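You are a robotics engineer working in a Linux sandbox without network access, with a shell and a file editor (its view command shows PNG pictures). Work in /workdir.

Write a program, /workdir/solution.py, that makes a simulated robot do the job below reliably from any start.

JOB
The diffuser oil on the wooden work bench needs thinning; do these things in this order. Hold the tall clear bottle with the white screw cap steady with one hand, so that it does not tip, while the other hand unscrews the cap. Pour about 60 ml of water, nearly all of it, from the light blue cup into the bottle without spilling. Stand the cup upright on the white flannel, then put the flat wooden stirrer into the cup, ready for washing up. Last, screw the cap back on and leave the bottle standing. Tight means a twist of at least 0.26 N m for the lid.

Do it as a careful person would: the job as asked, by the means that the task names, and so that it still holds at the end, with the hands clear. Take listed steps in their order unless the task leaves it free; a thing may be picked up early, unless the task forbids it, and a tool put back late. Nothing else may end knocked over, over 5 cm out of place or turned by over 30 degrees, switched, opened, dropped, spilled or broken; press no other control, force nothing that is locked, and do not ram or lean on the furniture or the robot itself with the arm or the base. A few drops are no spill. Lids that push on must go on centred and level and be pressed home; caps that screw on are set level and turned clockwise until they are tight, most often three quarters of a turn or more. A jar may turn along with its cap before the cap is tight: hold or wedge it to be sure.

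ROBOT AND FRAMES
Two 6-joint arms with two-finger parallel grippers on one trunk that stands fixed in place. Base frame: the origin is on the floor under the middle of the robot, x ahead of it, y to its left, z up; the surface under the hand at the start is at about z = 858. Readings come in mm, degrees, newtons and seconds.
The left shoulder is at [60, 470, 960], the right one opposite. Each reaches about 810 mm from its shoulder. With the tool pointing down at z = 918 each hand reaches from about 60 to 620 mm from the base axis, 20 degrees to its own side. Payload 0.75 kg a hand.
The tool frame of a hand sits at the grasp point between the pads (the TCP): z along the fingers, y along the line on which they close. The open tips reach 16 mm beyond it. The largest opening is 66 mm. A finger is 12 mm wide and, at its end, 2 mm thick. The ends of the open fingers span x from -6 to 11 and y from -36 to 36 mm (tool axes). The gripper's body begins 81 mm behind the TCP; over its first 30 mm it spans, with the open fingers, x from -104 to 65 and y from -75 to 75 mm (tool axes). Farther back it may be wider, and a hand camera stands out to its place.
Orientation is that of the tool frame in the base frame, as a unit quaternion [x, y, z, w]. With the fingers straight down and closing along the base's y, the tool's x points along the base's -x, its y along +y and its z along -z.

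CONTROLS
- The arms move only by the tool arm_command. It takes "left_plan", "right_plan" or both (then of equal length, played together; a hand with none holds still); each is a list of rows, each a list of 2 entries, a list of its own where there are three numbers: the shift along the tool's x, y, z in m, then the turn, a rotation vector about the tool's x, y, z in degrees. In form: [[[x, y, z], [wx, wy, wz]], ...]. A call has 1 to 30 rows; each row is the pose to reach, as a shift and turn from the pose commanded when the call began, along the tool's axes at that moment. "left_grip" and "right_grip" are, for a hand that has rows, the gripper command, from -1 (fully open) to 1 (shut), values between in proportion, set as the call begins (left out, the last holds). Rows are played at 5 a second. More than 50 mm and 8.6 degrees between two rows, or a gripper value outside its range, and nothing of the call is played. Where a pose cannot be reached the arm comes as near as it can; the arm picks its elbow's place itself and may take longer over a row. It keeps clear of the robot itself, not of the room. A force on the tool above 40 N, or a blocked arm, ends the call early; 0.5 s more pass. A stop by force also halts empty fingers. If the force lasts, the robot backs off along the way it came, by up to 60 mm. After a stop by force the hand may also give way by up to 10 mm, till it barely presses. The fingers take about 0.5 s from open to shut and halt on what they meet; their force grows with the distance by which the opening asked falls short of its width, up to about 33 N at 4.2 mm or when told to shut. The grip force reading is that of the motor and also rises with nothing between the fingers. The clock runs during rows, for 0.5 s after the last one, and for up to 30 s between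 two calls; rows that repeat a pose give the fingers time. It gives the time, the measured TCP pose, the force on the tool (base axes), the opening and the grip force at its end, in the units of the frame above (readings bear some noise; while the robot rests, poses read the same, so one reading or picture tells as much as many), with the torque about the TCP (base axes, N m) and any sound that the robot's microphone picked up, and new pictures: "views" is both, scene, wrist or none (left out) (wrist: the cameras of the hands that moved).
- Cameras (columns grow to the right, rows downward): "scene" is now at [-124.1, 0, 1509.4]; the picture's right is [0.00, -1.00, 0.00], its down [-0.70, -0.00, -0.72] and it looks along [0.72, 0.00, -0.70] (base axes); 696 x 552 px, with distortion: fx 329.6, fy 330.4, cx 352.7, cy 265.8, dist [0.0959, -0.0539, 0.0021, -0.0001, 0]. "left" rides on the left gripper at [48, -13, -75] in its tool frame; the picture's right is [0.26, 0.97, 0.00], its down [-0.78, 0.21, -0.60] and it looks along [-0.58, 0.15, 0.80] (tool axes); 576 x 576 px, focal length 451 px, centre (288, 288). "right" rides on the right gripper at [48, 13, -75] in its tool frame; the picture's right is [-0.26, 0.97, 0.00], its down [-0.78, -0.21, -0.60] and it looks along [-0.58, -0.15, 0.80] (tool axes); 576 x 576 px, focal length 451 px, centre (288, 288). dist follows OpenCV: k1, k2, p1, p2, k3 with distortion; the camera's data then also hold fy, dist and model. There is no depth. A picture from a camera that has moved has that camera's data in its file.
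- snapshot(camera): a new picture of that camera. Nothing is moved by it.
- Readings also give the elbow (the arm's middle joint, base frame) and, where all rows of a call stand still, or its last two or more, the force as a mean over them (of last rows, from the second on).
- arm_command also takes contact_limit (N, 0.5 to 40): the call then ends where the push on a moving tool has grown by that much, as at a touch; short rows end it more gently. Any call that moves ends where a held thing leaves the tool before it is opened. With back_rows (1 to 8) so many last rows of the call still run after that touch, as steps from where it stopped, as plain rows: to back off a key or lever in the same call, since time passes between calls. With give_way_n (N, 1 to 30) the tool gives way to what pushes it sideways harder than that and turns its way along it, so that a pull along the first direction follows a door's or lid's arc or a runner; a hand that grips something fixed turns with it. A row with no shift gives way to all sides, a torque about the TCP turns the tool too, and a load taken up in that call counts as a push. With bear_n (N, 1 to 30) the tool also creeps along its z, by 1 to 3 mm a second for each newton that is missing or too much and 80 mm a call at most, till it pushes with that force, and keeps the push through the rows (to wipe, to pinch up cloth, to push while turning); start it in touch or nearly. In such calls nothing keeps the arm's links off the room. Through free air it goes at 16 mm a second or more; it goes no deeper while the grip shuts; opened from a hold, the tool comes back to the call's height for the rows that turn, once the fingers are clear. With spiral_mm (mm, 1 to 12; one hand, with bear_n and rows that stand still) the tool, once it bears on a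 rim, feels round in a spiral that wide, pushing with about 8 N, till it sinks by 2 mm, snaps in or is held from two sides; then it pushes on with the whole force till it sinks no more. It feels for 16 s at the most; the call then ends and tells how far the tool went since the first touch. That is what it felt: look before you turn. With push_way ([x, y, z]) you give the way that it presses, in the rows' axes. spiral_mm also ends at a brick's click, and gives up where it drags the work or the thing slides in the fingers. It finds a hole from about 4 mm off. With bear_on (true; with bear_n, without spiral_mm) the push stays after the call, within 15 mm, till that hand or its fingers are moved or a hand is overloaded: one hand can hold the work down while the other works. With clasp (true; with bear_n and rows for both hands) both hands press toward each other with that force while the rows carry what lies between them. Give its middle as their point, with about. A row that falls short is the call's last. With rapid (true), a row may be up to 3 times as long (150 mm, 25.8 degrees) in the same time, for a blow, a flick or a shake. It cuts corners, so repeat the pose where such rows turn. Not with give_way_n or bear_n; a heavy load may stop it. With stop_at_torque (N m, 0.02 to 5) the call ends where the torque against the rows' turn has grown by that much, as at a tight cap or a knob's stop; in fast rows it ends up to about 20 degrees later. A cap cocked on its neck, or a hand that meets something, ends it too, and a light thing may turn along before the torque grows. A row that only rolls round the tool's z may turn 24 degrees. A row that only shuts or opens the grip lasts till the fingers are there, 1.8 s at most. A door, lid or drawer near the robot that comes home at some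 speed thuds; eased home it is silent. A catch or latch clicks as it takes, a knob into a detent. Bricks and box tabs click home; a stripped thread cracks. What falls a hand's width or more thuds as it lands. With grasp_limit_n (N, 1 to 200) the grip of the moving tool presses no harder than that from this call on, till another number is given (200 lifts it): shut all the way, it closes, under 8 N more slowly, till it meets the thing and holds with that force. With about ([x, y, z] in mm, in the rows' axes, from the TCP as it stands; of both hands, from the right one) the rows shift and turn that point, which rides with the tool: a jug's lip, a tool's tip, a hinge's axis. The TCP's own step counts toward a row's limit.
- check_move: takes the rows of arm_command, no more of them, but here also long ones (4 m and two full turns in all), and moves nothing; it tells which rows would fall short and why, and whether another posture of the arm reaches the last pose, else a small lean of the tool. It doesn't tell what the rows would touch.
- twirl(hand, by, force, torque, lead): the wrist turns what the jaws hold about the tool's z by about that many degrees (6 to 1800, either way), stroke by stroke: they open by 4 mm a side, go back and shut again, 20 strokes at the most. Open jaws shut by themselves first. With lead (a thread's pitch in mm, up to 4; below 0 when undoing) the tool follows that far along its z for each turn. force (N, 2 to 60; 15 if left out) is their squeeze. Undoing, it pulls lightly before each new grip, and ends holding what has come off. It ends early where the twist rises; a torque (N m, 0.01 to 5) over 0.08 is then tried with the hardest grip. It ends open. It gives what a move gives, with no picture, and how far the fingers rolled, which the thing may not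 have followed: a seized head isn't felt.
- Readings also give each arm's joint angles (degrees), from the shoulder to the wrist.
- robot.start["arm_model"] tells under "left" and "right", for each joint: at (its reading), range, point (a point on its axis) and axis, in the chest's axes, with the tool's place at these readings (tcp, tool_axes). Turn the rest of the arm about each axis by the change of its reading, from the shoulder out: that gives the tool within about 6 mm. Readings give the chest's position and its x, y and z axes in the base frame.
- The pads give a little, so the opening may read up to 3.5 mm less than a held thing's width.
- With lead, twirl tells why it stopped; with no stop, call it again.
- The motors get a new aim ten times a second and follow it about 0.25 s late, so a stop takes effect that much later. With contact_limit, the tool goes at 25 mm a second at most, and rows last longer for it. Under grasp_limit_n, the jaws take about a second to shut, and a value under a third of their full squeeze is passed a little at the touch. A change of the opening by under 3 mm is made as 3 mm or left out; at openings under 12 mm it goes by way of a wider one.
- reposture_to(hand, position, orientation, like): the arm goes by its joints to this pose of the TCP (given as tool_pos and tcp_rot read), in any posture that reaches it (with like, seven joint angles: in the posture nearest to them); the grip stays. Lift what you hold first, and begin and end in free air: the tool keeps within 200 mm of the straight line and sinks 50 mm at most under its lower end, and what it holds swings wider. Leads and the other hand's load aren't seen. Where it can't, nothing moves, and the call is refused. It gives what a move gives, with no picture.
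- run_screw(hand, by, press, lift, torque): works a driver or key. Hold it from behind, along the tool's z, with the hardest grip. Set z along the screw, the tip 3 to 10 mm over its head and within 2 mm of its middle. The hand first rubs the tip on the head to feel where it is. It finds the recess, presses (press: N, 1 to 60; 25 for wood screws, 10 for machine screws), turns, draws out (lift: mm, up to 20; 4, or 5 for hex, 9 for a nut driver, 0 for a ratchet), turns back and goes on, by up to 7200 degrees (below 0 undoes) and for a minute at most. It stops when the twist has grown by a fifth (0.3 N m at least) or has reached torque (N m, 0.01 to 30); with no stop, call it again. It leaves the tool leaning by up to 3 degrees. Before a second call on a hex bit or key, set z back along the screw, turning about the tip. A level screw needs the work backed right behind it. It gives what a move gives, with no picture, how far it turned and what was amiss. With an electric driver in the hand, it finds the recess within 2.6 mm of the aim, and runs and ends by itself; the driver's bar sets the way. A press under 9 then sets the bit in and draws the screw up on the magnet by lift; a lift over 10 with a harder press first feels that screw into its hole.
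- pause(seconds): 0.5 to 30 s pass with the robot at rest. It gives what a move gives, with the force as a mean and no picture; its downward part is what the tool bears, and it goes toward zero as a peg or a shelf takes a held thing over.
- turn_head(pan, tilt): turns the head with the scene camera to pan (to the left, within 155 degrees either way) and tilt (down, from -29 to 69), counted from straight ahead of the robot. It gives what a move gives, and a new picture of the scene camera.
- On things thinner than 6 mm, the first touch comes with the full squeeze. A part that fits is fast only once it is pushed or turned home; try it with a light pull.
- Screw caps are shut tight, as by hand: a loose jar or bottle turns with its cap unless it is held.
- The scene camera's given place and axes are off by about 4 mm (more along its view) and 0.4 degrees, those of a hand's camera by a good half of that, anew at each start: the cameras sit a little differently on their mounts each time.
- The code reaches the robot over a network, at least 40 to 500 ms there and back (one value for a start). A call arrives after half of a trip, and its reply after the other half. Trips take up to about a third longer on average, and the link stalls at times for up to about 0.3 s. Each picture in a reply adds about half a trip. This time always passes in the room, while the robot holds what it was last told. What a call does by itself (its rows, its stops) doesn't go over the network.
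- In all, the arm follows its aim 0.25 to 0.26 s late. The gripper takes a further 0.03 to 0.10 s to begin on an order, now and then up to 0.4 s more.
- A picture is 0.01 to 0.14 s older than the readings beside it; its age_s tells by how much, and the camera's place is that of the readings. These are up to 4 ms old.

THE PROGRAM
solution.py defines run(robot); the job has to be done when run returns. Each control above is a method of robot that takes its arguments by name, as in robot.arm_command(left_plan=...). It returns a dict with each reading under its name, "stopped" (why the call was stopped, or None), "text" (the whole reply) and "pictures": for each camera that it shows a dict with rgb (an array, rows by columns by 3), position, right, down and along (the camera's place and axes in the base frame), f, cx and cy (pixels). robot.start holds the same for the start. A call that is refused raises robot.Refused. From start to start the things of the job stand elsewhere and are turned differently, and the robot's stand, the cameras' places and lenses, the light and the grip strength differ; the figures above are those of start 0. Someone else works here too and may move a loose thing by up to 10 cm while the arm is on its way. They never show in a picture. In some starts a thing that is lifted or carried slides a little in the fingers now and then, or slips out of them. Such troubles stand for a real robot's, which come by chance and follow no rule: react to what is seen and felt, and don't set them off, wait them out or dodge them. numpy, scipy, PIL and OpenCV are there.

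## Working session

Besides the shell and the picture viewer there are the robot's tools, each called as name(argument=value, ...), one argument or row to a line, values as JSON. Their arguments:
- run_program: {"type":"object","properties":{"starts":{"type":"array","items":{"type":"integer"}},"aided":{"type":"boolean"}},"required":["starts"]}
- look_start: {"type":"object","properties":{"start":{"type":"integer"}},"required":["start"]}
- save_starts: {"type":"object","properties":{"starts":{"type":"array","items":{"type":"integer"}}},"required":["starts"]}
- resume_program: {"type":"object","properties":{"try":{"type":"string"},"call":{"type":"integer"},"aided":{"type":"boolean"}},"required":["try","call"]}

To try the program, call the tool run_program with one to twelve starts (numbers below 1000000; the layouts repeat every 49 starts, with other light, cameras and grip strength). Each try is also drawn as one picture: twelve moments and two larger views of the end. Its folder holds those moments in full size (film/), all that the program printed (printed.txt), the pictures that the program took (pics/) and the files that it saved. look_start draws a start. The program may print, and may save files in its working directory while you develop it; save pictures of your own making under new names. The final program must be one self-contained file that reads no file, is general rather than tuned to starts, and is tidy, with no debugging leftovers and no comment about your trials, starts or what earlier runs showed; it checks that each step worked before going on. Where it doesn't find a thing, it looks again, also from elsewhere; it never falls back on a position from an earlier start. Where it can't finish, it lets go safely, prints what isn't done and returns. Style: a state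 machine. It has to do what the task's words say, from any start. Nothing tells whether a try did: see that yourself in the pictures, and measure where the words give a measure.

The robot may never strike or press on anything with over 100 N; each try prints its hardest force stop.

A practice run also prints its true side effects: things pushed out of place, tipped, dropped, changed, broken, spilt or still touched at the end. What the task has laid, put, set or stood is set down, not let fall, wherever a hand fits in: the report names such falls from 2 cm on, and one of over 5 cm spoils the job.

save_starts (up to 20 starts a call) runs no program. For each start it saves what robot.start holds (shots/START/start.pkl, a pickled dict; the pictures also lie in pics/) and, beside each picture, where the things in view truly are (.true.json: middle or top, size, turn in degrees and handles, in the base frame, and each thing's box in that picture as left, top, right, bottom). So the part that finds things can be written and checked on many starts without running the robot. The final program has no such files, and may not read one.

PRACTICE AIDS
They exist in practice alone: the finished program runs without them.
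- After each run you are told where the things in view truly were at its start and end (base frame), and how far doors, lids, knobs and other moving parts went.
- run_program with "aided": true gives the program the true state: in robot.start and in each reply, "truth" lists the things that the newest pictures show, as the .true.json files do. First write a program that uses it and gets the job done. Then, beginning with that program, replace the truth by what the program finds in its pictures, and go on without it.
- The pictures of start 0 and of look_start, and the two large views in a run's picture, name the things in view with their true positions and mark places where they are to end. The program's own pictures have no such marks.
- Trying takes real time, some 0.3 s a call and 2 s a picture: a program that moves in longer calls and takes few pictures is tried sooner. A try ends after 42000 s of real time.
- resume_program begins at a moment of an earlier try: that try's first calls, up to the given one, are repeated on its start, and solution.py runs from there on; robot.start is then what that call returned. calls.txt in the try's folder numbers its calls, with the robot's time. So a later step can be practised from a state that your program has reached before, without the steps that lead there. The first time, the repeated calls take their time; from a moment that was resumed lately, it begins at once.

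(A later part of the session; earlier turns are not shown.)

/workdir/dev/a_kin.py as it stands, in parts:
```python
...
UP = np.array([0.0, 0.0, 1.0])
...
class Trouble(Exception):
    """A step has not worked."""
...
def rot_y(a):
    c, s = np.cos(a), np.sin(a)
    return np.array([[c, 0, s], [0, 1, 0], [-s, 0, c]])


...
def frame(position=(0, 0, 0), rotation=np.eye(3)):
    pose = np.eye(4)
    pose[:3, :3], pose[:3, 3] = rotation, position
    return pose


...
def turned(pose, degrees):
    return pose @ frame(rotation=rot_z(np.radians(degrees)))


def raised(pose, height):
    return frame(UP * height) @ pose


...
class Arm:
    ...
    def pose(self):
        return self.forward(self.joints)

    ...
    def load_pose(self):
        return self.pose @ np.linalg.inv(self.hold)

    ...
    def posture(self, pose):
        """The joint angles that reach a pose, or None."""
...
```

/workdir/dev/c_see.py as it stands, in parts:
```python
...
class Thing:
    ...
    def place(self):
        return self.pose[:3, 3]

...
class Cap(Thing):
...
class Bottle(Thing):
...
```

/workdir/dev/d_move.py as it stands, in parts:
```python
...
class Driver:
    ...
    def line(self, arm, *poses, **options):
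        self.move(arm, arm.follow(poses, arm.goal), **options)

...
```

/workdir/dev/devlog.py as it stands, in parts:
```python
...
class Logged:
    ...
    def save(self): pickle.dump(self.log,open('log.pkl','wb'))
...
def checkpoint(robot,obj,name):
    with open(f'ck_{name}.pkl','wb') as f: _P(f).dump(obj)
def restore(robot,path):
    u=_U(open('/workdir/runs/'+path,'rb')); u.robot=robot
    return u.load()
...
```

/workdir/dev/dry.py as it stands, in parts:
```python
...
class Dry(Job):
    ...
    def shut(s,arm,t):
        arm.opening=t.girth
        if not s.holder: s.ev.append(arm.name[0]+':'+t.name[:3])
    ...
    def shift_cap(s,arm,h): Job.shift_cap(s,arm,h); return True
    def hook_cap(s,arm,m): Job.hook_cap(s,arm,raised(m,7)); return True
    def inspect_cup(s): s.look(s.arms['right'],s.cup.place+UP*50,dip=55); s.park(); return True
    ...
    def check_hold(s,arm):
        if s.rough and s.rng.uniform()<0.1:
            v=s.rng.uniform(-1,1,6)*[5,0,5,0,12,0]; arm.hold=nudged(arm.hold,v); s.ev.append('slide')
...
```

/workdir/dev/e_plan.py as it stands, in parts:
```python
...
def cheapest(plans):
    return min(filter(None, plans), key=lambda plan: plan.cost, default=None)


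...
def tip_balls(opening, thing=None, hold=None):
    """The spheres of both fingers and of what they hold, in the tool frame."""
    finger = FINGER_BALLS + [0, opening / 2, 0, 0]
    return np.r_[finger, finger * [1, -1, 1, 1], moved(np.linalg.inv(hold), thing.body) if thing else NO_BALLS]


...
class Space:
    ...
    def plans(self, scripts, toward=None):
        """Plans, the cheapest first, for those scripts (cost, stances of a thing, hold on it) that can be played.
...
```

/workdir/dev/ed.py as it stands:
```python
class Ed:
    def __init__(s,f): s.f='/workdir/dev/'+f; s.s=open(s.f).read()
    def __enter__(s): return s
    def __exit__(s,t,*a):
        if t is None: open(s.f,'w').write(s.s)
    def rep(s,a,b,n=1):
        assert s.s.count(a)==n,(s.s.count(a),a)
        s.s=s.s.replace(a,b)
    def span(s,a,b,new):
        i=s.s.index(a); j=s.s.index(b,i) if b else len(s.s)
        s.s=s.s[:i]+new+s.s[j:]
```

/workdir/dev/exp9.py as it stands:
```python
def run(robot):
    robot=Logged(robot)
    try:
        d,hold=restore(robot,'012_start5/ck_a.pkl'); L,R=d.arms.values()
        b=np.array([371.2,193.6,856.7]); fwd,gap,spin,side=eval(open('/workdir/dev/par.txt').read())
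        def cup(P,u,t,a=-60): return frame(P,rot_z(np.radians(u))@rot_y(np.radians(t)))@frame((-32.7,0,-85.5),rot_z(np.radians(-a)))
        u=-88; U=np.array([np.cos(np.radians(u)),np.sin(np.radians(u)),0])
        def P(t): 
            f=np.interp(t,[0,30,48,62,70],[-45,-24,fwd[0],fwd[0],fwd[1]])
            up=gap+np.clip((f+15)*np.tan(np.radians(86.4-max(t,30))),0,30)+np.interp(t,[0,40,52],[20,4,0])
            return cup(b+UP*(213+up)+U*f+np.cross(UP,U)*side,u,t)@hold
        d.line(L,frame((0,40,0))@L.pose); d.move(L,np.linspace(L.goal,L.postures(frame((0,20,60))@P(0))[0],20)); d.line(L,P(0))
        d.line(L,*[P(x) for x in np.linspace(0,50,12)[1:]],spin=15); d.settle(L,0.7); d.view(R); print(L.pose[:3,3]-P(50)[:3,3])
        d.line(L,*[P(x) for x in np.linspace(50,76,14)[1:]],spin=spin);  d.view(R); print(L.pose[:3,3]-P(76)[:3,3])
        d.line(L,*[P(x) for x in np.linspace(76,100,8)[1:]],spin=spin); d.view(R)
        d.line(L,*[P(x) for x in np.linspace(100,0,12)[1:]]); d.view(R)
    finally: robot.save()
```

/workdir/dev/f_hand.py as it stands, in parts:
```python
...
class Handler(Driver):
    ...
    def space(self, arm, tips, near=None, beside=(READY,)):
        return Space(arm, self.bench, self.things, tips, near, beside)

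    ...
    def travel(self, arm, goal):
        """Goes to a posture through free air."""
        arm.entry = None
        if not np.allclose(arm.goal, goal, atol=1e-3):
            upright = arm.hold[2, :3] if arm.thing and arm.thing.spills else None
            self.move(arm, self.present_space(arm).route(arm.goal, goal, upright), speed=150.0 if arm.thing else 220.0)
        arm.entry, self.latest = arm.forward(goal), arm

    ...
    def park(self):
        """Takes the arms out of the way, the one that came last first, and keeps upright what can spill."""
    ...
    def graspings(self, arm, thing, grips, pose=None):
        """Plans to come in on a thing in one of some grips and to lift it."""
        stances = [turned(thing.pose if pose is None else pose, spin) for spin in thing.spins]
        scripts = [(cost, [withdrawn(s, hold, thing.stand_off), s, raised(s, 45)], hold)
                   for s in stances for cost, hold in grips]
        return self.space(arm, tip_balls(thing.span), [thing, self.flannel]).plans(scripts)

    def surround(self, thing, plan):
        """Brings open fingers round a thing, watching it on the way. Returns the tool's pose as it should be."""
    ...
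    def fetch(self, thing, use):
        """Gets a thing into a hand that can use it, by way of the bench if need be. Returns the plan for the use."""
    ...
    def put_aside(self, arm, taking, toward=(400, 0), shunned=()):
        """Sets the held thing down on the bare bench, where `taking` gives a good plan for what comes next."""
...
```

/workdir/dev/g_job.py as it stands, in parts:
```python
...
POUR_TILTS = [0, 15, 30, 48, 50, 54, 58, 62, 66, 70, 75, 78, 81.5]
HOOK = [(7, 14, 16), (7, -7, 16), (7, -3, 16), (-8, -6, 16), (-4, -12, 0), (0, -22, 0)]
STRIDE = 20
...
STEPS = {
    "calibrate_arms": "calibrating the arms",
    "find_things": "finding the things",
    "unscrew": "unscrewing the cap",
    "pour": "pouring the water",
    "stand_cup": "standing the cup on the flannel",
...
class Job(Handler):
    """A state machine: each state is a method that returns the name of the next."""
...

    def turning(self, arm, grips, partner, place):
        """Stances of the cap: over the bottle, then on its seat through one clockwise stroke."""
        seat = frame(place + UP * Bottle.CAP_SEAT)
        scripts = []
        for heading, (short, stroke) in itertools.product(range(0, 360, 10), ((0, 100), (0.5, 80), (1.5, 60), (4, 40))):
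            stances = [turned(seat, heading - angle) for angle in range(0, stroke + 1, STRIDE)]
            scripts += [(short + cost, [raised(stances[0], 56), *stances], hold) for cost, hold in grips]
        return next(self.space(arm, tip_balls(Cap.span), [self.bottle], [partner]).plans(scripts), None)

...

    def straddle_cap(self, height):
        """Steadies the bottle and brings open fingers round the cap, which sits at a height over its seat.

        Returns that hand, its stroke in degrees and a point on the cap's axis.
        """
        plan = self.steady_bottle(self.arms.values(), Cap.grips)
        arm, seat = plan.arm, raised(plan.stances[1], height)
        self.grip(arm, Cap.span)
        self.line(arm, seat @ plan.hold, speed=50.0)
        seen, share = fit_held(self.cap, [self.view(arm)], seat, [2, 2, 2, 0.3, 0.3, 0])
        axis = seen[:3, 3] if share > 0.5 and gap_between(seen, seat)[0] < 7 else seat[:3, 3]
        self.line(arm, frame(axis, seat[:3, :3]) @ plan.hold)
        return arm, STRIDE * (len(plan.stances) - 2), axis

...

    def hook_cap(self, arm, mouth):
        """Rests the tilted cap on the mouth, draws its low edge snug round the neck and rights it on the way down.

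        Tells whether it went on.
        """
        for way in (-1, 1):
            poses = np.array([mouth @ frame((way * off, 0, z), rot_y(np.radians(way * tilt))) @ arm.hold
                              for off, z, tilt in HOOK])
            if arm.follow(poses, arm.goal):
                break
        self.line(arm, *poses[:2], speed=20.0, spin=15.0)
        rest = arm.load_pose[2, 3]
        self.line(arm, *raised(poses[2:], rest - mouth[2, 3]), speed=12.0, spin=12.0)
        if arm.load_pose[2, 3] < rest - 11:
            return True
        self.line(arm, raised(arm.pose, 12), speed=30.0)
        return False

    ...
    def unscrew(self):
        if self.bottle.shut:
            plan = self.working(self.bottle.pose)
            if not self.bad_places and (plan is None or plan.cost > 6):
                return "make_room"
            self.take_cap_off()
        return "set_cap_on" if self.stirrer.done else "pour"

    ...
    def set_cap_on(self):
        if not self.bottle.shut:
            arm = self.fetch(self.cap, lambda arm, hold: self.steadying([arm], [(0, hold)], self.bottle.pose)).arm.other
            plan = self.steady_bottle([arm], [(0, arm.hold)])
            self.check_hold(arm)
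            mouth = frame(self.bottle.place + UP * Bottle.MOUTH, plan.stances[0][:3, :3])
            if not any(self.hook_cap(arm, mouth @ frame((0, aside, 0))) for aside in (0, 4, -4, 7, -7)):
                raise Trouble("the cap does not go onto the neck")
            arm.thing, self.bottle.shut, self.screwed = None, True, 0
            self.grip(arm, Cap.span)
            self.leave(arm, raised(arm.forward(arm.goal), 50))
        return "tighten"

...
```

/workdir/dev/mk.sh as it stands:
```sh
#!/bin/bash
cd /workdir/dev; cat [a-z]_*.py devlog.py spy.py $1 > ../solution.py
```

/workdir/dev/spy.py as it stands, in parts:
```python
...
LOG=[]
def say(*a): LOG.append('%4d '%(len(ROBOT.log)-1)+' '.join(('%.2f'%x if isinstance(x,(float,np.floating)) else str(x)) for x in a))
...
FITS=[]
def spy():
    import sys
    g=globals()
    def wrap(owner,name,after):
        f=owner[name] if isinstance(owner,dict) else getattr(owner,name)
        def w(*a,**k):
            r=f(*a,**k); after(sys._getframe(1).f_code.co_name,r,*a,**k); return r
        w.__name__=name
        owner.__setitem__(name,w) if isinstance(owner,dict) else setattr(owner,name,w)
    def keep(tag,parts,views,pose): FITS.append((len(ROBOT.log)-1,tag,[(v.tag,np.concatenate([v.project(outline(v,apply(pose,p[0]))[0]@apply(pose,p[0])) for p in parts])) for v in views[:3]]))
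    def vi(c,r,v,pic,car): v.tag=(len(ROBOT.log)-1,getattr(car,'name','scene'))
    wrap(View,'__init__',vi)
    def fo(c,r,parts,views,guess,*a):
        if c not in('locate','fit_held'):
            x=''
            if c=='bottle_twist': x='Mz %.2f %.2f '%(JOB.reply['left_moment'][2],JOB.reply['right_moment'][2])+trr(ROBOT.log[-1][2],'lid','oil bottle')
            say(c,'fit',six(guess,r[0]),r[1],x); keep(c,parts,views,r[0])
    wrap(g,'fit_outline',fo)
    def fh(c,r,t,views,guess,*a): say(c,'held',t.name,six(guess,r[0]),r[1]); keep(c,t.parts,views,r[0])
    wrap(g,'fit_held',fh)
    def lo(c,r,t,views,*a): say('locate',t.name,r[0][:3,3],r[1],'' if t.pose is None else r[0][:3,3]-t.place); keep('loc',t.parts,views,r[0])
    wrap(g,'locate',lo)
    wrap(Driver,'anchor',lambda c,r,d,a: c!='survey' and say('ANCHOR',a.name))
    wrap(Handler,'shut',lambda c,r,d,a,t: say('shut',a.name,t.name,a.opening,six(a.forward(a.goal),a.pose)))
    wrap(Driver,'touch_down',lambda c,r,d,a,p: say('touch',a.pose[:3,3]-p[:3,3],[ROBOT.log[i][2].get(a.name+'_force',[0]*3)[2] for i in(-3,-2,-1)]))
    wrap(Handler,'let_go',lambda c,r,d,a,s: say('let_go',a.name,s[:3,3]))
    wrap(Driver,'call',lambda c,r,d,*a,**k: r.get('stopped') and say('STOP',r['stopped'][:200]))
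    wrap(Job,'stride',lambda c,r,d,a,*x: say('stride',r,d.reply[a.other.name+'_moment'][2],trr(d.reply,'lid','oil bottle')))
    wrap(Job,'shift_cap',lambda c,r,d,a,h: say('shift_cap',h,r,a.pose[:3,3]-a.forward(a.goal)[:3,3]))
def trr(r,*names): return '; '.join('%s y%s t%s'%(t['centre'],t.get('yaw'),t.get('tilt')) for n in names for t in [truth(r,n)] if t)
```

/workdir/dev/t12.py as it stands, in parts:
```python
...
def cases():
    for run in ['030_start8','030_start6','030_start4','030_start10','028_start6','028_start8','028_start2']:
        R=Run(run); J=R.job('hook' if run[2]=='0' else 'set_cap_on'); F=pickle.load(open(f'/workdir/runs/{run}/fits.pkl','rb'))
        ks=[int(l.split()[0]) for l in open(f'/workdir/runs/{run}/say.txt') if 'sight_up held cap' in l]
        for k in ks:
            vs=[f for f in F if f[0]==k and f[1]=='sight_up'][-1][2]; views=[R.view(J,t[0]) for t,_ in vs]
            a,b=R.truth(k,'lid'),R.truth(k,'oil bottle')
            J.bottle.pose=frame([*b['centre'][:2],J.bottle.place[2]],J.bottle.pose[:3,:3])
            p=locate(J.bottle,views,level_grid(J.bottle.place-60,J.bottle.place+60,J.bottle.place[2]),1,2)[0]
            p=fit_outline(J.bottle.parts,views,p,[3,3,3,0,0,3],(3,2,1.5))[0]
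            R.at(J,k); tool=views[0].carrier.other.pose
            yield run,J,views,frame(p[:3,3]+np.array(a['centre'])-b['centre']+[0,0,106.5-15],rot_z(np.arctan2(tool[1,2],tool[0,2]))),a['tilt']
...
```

View /workdir/m.png

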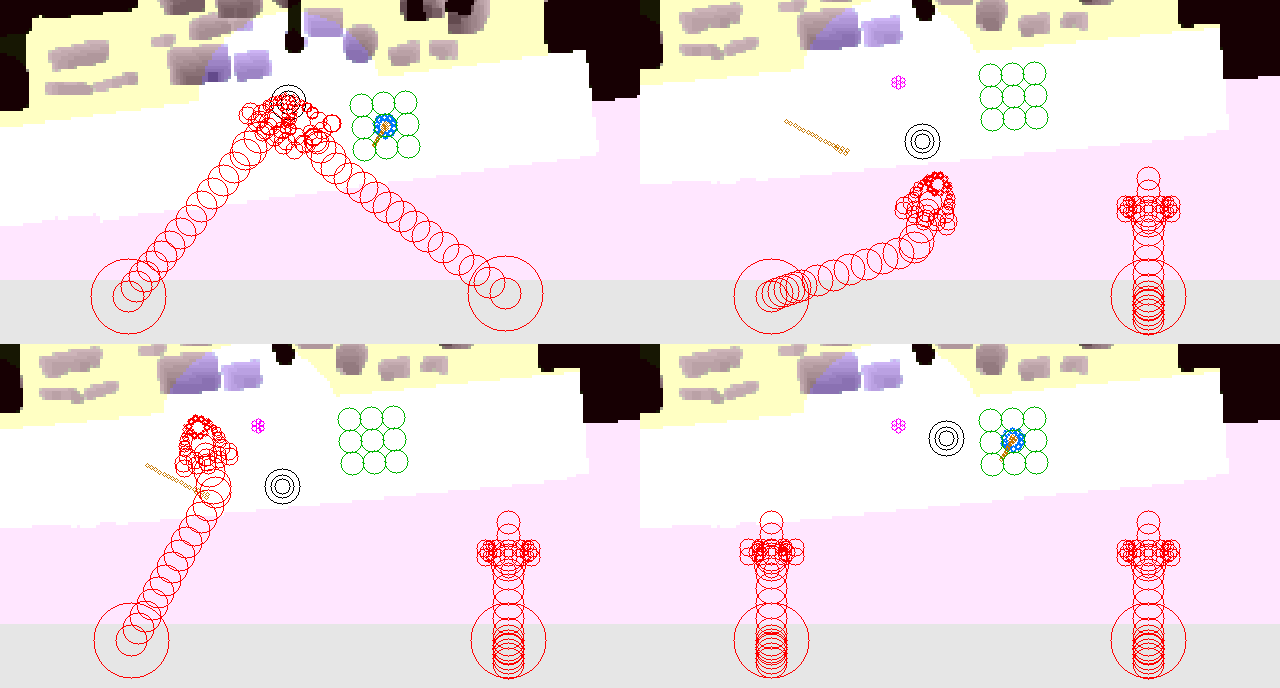

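```bash
cd /workdir/dev && pkill -f dry.py; python3 - <<'E'
from ed import Ed
with Ed('g_job.py') as e:
    e.span("    def turning(self","    def straddle_cap",'''    def turning(self, arm, partner, place):
        """Stances of the cap: over the bottle, then on its seat through one clockwise stroke."""
        seat = frame(place + UP * Bottle.CAP_SEAT)
        scripts = []
        for heading, (short, stroke) in itertools.product(range(0, 360, 10), ((0, 100), (0.5, 80), (1.5, 60), (4, 40))):
            stances = [turned(seat, heading - angle) for angle in range(0, stroke + 1, STRIDE)]
            scripts += [(short + cost, [raised(stances[0], 56), *stances], hold) for cost, hold in Cap.grips]
        return next(self.space(arm, tip_balls(Cap.span), [self.bottle], [partner]).plans(scripts), None)

    def hooking(self, arm, partner, place, hold):
        """Stances of the cap: over the bottle, tilted, resting on the mouth (the third), drawn snug, righted, on."""
        scripts = []
        for heading, way in itertools.product(range(0, 360, 10), (-1, 1)):
            mouth = turned(frame(place + UP * Bottle.MOUTH), heading)
            scripts.append((0, [mouth @ frame((way * x, 0, z), rot_y(np.radians(way * a))) for x, z, a in HOOK], hold))
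        return next(self.space(arm, tip_balls(Cap.span), [self.bottle], [partner]).plans(scripts), None)

    def steadying(self, workers, work, pose):
        """The plan by which one hand holds the bottle so that the other, one of the workers, can work on its top."""
        options = []
        for arm in workers:
            for plan in itertools.islice(self.graspings(arm.other, self.bottle, Bottle.grips, pose), 4):
                sequel = work(arm, arm.other.posture(plan.stances[1] @ plan.hold), pose[:3, 3])
                options.append(sequel and plan._replace(cost=plan.cost + sequel.cost))
        return cheapest(options)

    def screwing(self, pose):
        return self.steadying(self.arms.values(), self.turning, pose)

    def capping(self, arm, hold):
        return self.steadying([arm], functools.partial(self.hooking, hold=hold), self.bottle.pose)

    # both hands on the bottle

    def steady_bottle(self, workers, work):
        """Takes the bottle by its neck and brings the other hand over it. Returns that hand's plan."""
        if not self.holder:
            plan = self.steadying(workers, work, self.bottle.pose)
            self.surround(self.bottle, plan)
            self.shut(plan.arm, self.bottle)
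            self.holder = plan.arm
        plan = work(self.holder.other, self.holder.goal, self.bottle.place)
        if plan is None:
            raise Trouble("the bottle's top is out of reach")
        self.travel(plan.arm, plan.path[0])
        return plan

''')
    e.rep("self.steady_bottle(self.arms.values(), Cap.grips)","self.steady_bottle(self.arms.values(), self.turning)")
    e.rep("self.working","self.screwing",2)
    e.rep("HOOK = [(7, 14, 16)","HOOK = [(0, 32, 0), (7, 14, 16)")
    e.span("    def hook_cap(","        if arm.load_pose[2, 3] < rest",'''    def hook_cap(self, arm, stances):
        """Rests the tilted cap on the mouth, draws its low edge snug round the neck and rights it on the way down.

        Tells whether it went on.
        """
        self.line(arm, *stances[1:3] @ arm.hold, speed=20.0, spin=15.0)
        rest = arm.load_pose[2, 3]
        self.line(arm, *raised(stances[3:], rest - self.bottle.place[2] - Bottle.MOUTH) @ arm.hold, speed=12.0, spin=12.0)
''')
    e.span("            arm = self.fetch(self.cap","                raise Trouble(\"the cap does not go",'''            arm = self.fetch(self.cap, self.capping).arm.other
            stances = self.steady_bottle([arm], functools.partial(self.hooking, hold=arm.hold)).stances
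            self.check_hold(arm)
            if not any(self.hook_cap(arm, frame(stances[0][:3, 1] * aside) @ stances) for aside in (0, 4, -4, 7, -7)):
''')
    e.rep("self.put_aside(arm, self.screwing, shunned=self.bad_places)","self.put_aside(arm, self.screwing, (450, -130 * np.sign(self.flannel.place[1])), self.bad_places)")
with Ed('dry.py') as e:
    e.rep("Job.hook_cap(s,arm,raised(m,7))","m[2,2,3]+=7; Job.hook_cap(s,arm,m)")
with Ed('spy.py') as e:
    e.rep("    wrap(Job,'shift_cap'","    wrap(Job,'hook_cap',lambda c,r,d,a,s: say('hook',r,*[trr(ROBOT.log[i][2],'lid','oil bottle') for i in((-2,-1) if r else (-3,-2))]))\n    wrap(Job,'inspect_cup',lambda c,r,d: say('inspect',r))\n    wrap(Job,'shift_cap'")
    e.rep("    wrap(Driver,'anchor',lambda c,r,d,a: c!='survey' and say('ANCHOR',a.name))\n","")
E
cat > main.py <<'E'
def run(robot):
    global ROBOT,JOB
    ROBOT=robot=Logged(robot); spy(); t0=time.time(); cfg=eval(open('/workdir/dev/par.txt').read())
    JOB=restore(robot,cfg['ck'])[0] if cfg.get('ck') else Job(robot); seen=set()
    def wrap(state):
        f=getattr(Job,state)
        def w(J):
            if state=='calibrate_arms' and cfg.get('state'): return cfg['state']
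            if state==cfg.get('stop'): return None
            say('==',state,'%.0fs'%(time.time()-t0))
            if J.bench and state not in seen and state!='find_things':
                for v in J.views: v.__dict__.pop('tints',0); v.__dict__.pop('black',0)
                checkpoint(robot,(J,state),state); seen.add(state)
            try: return f(J)
            except Exception as t:
                say('TROUBLE',repr(t)); say(' < '.join(f.name+str(f.lineno) for f in traceback.extract_tb(t.__traceback__)[::-1] if f.name!='w')); raise
        setattr(Job,state,w)
    for state in [*STEPS,'recover','make_room','give_up']: wrap(state)
    exec(cfg.get('fix',''))
    try: JOB.run()
    finally:
        say('== end','%.0fs'%(time.time()-t0))
        open('say.txt','w').write('\n'.join(LOG)+'\n'); pickle.dump(FITS,open('fits.pkl','wb')); robot.save()
E
timeout 200 python3 dry.py [0] [6,16,0,19] | cut -c1-300; cat par.txt; ./mk.sh main.py; df -h /workdir | tail -1; du -sh /workdir/runs
```

```text
ok    6/0   4s sim346 r:bot l:cup r:cup r:sti l:cap r:bot
ok   16/0  10s sim372 l:bot r:bot l:cup r:cup l:sti l:cap r:bot
ok    0/0  12s sim328 l:bot r:bot l:cup l:sti l:cap r:bot
ok   19/0  13s sim391 r:bot r:bot r:cup l:cup r:cup r:sti l:cap r:bot
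{}
/dev/vda        252G  6.0G   76G   8% /
4.4G	/workdir/runs
```

```bash
cd /workdir/dev && python3 - <<'E'
from ed import Ed
with Ed('g_job.py') as e:
    e.rep('''        if not self.holder:
            plan = self.steadying''','''        if not self.holder:
            self.park()
            plan = self.steadying''')
E
timeout 200 python3 dry.py [0] [6] | cut -c1-300; ./mk.sh main.py; (nohup nice python3 dry.py "range(0,14)" > /tmp/dry1.txt 2>&1 &)
```

```text
ok    6/0   4s sim353 r:bot l:cup r:cup r:sti l:cap r:bot
```

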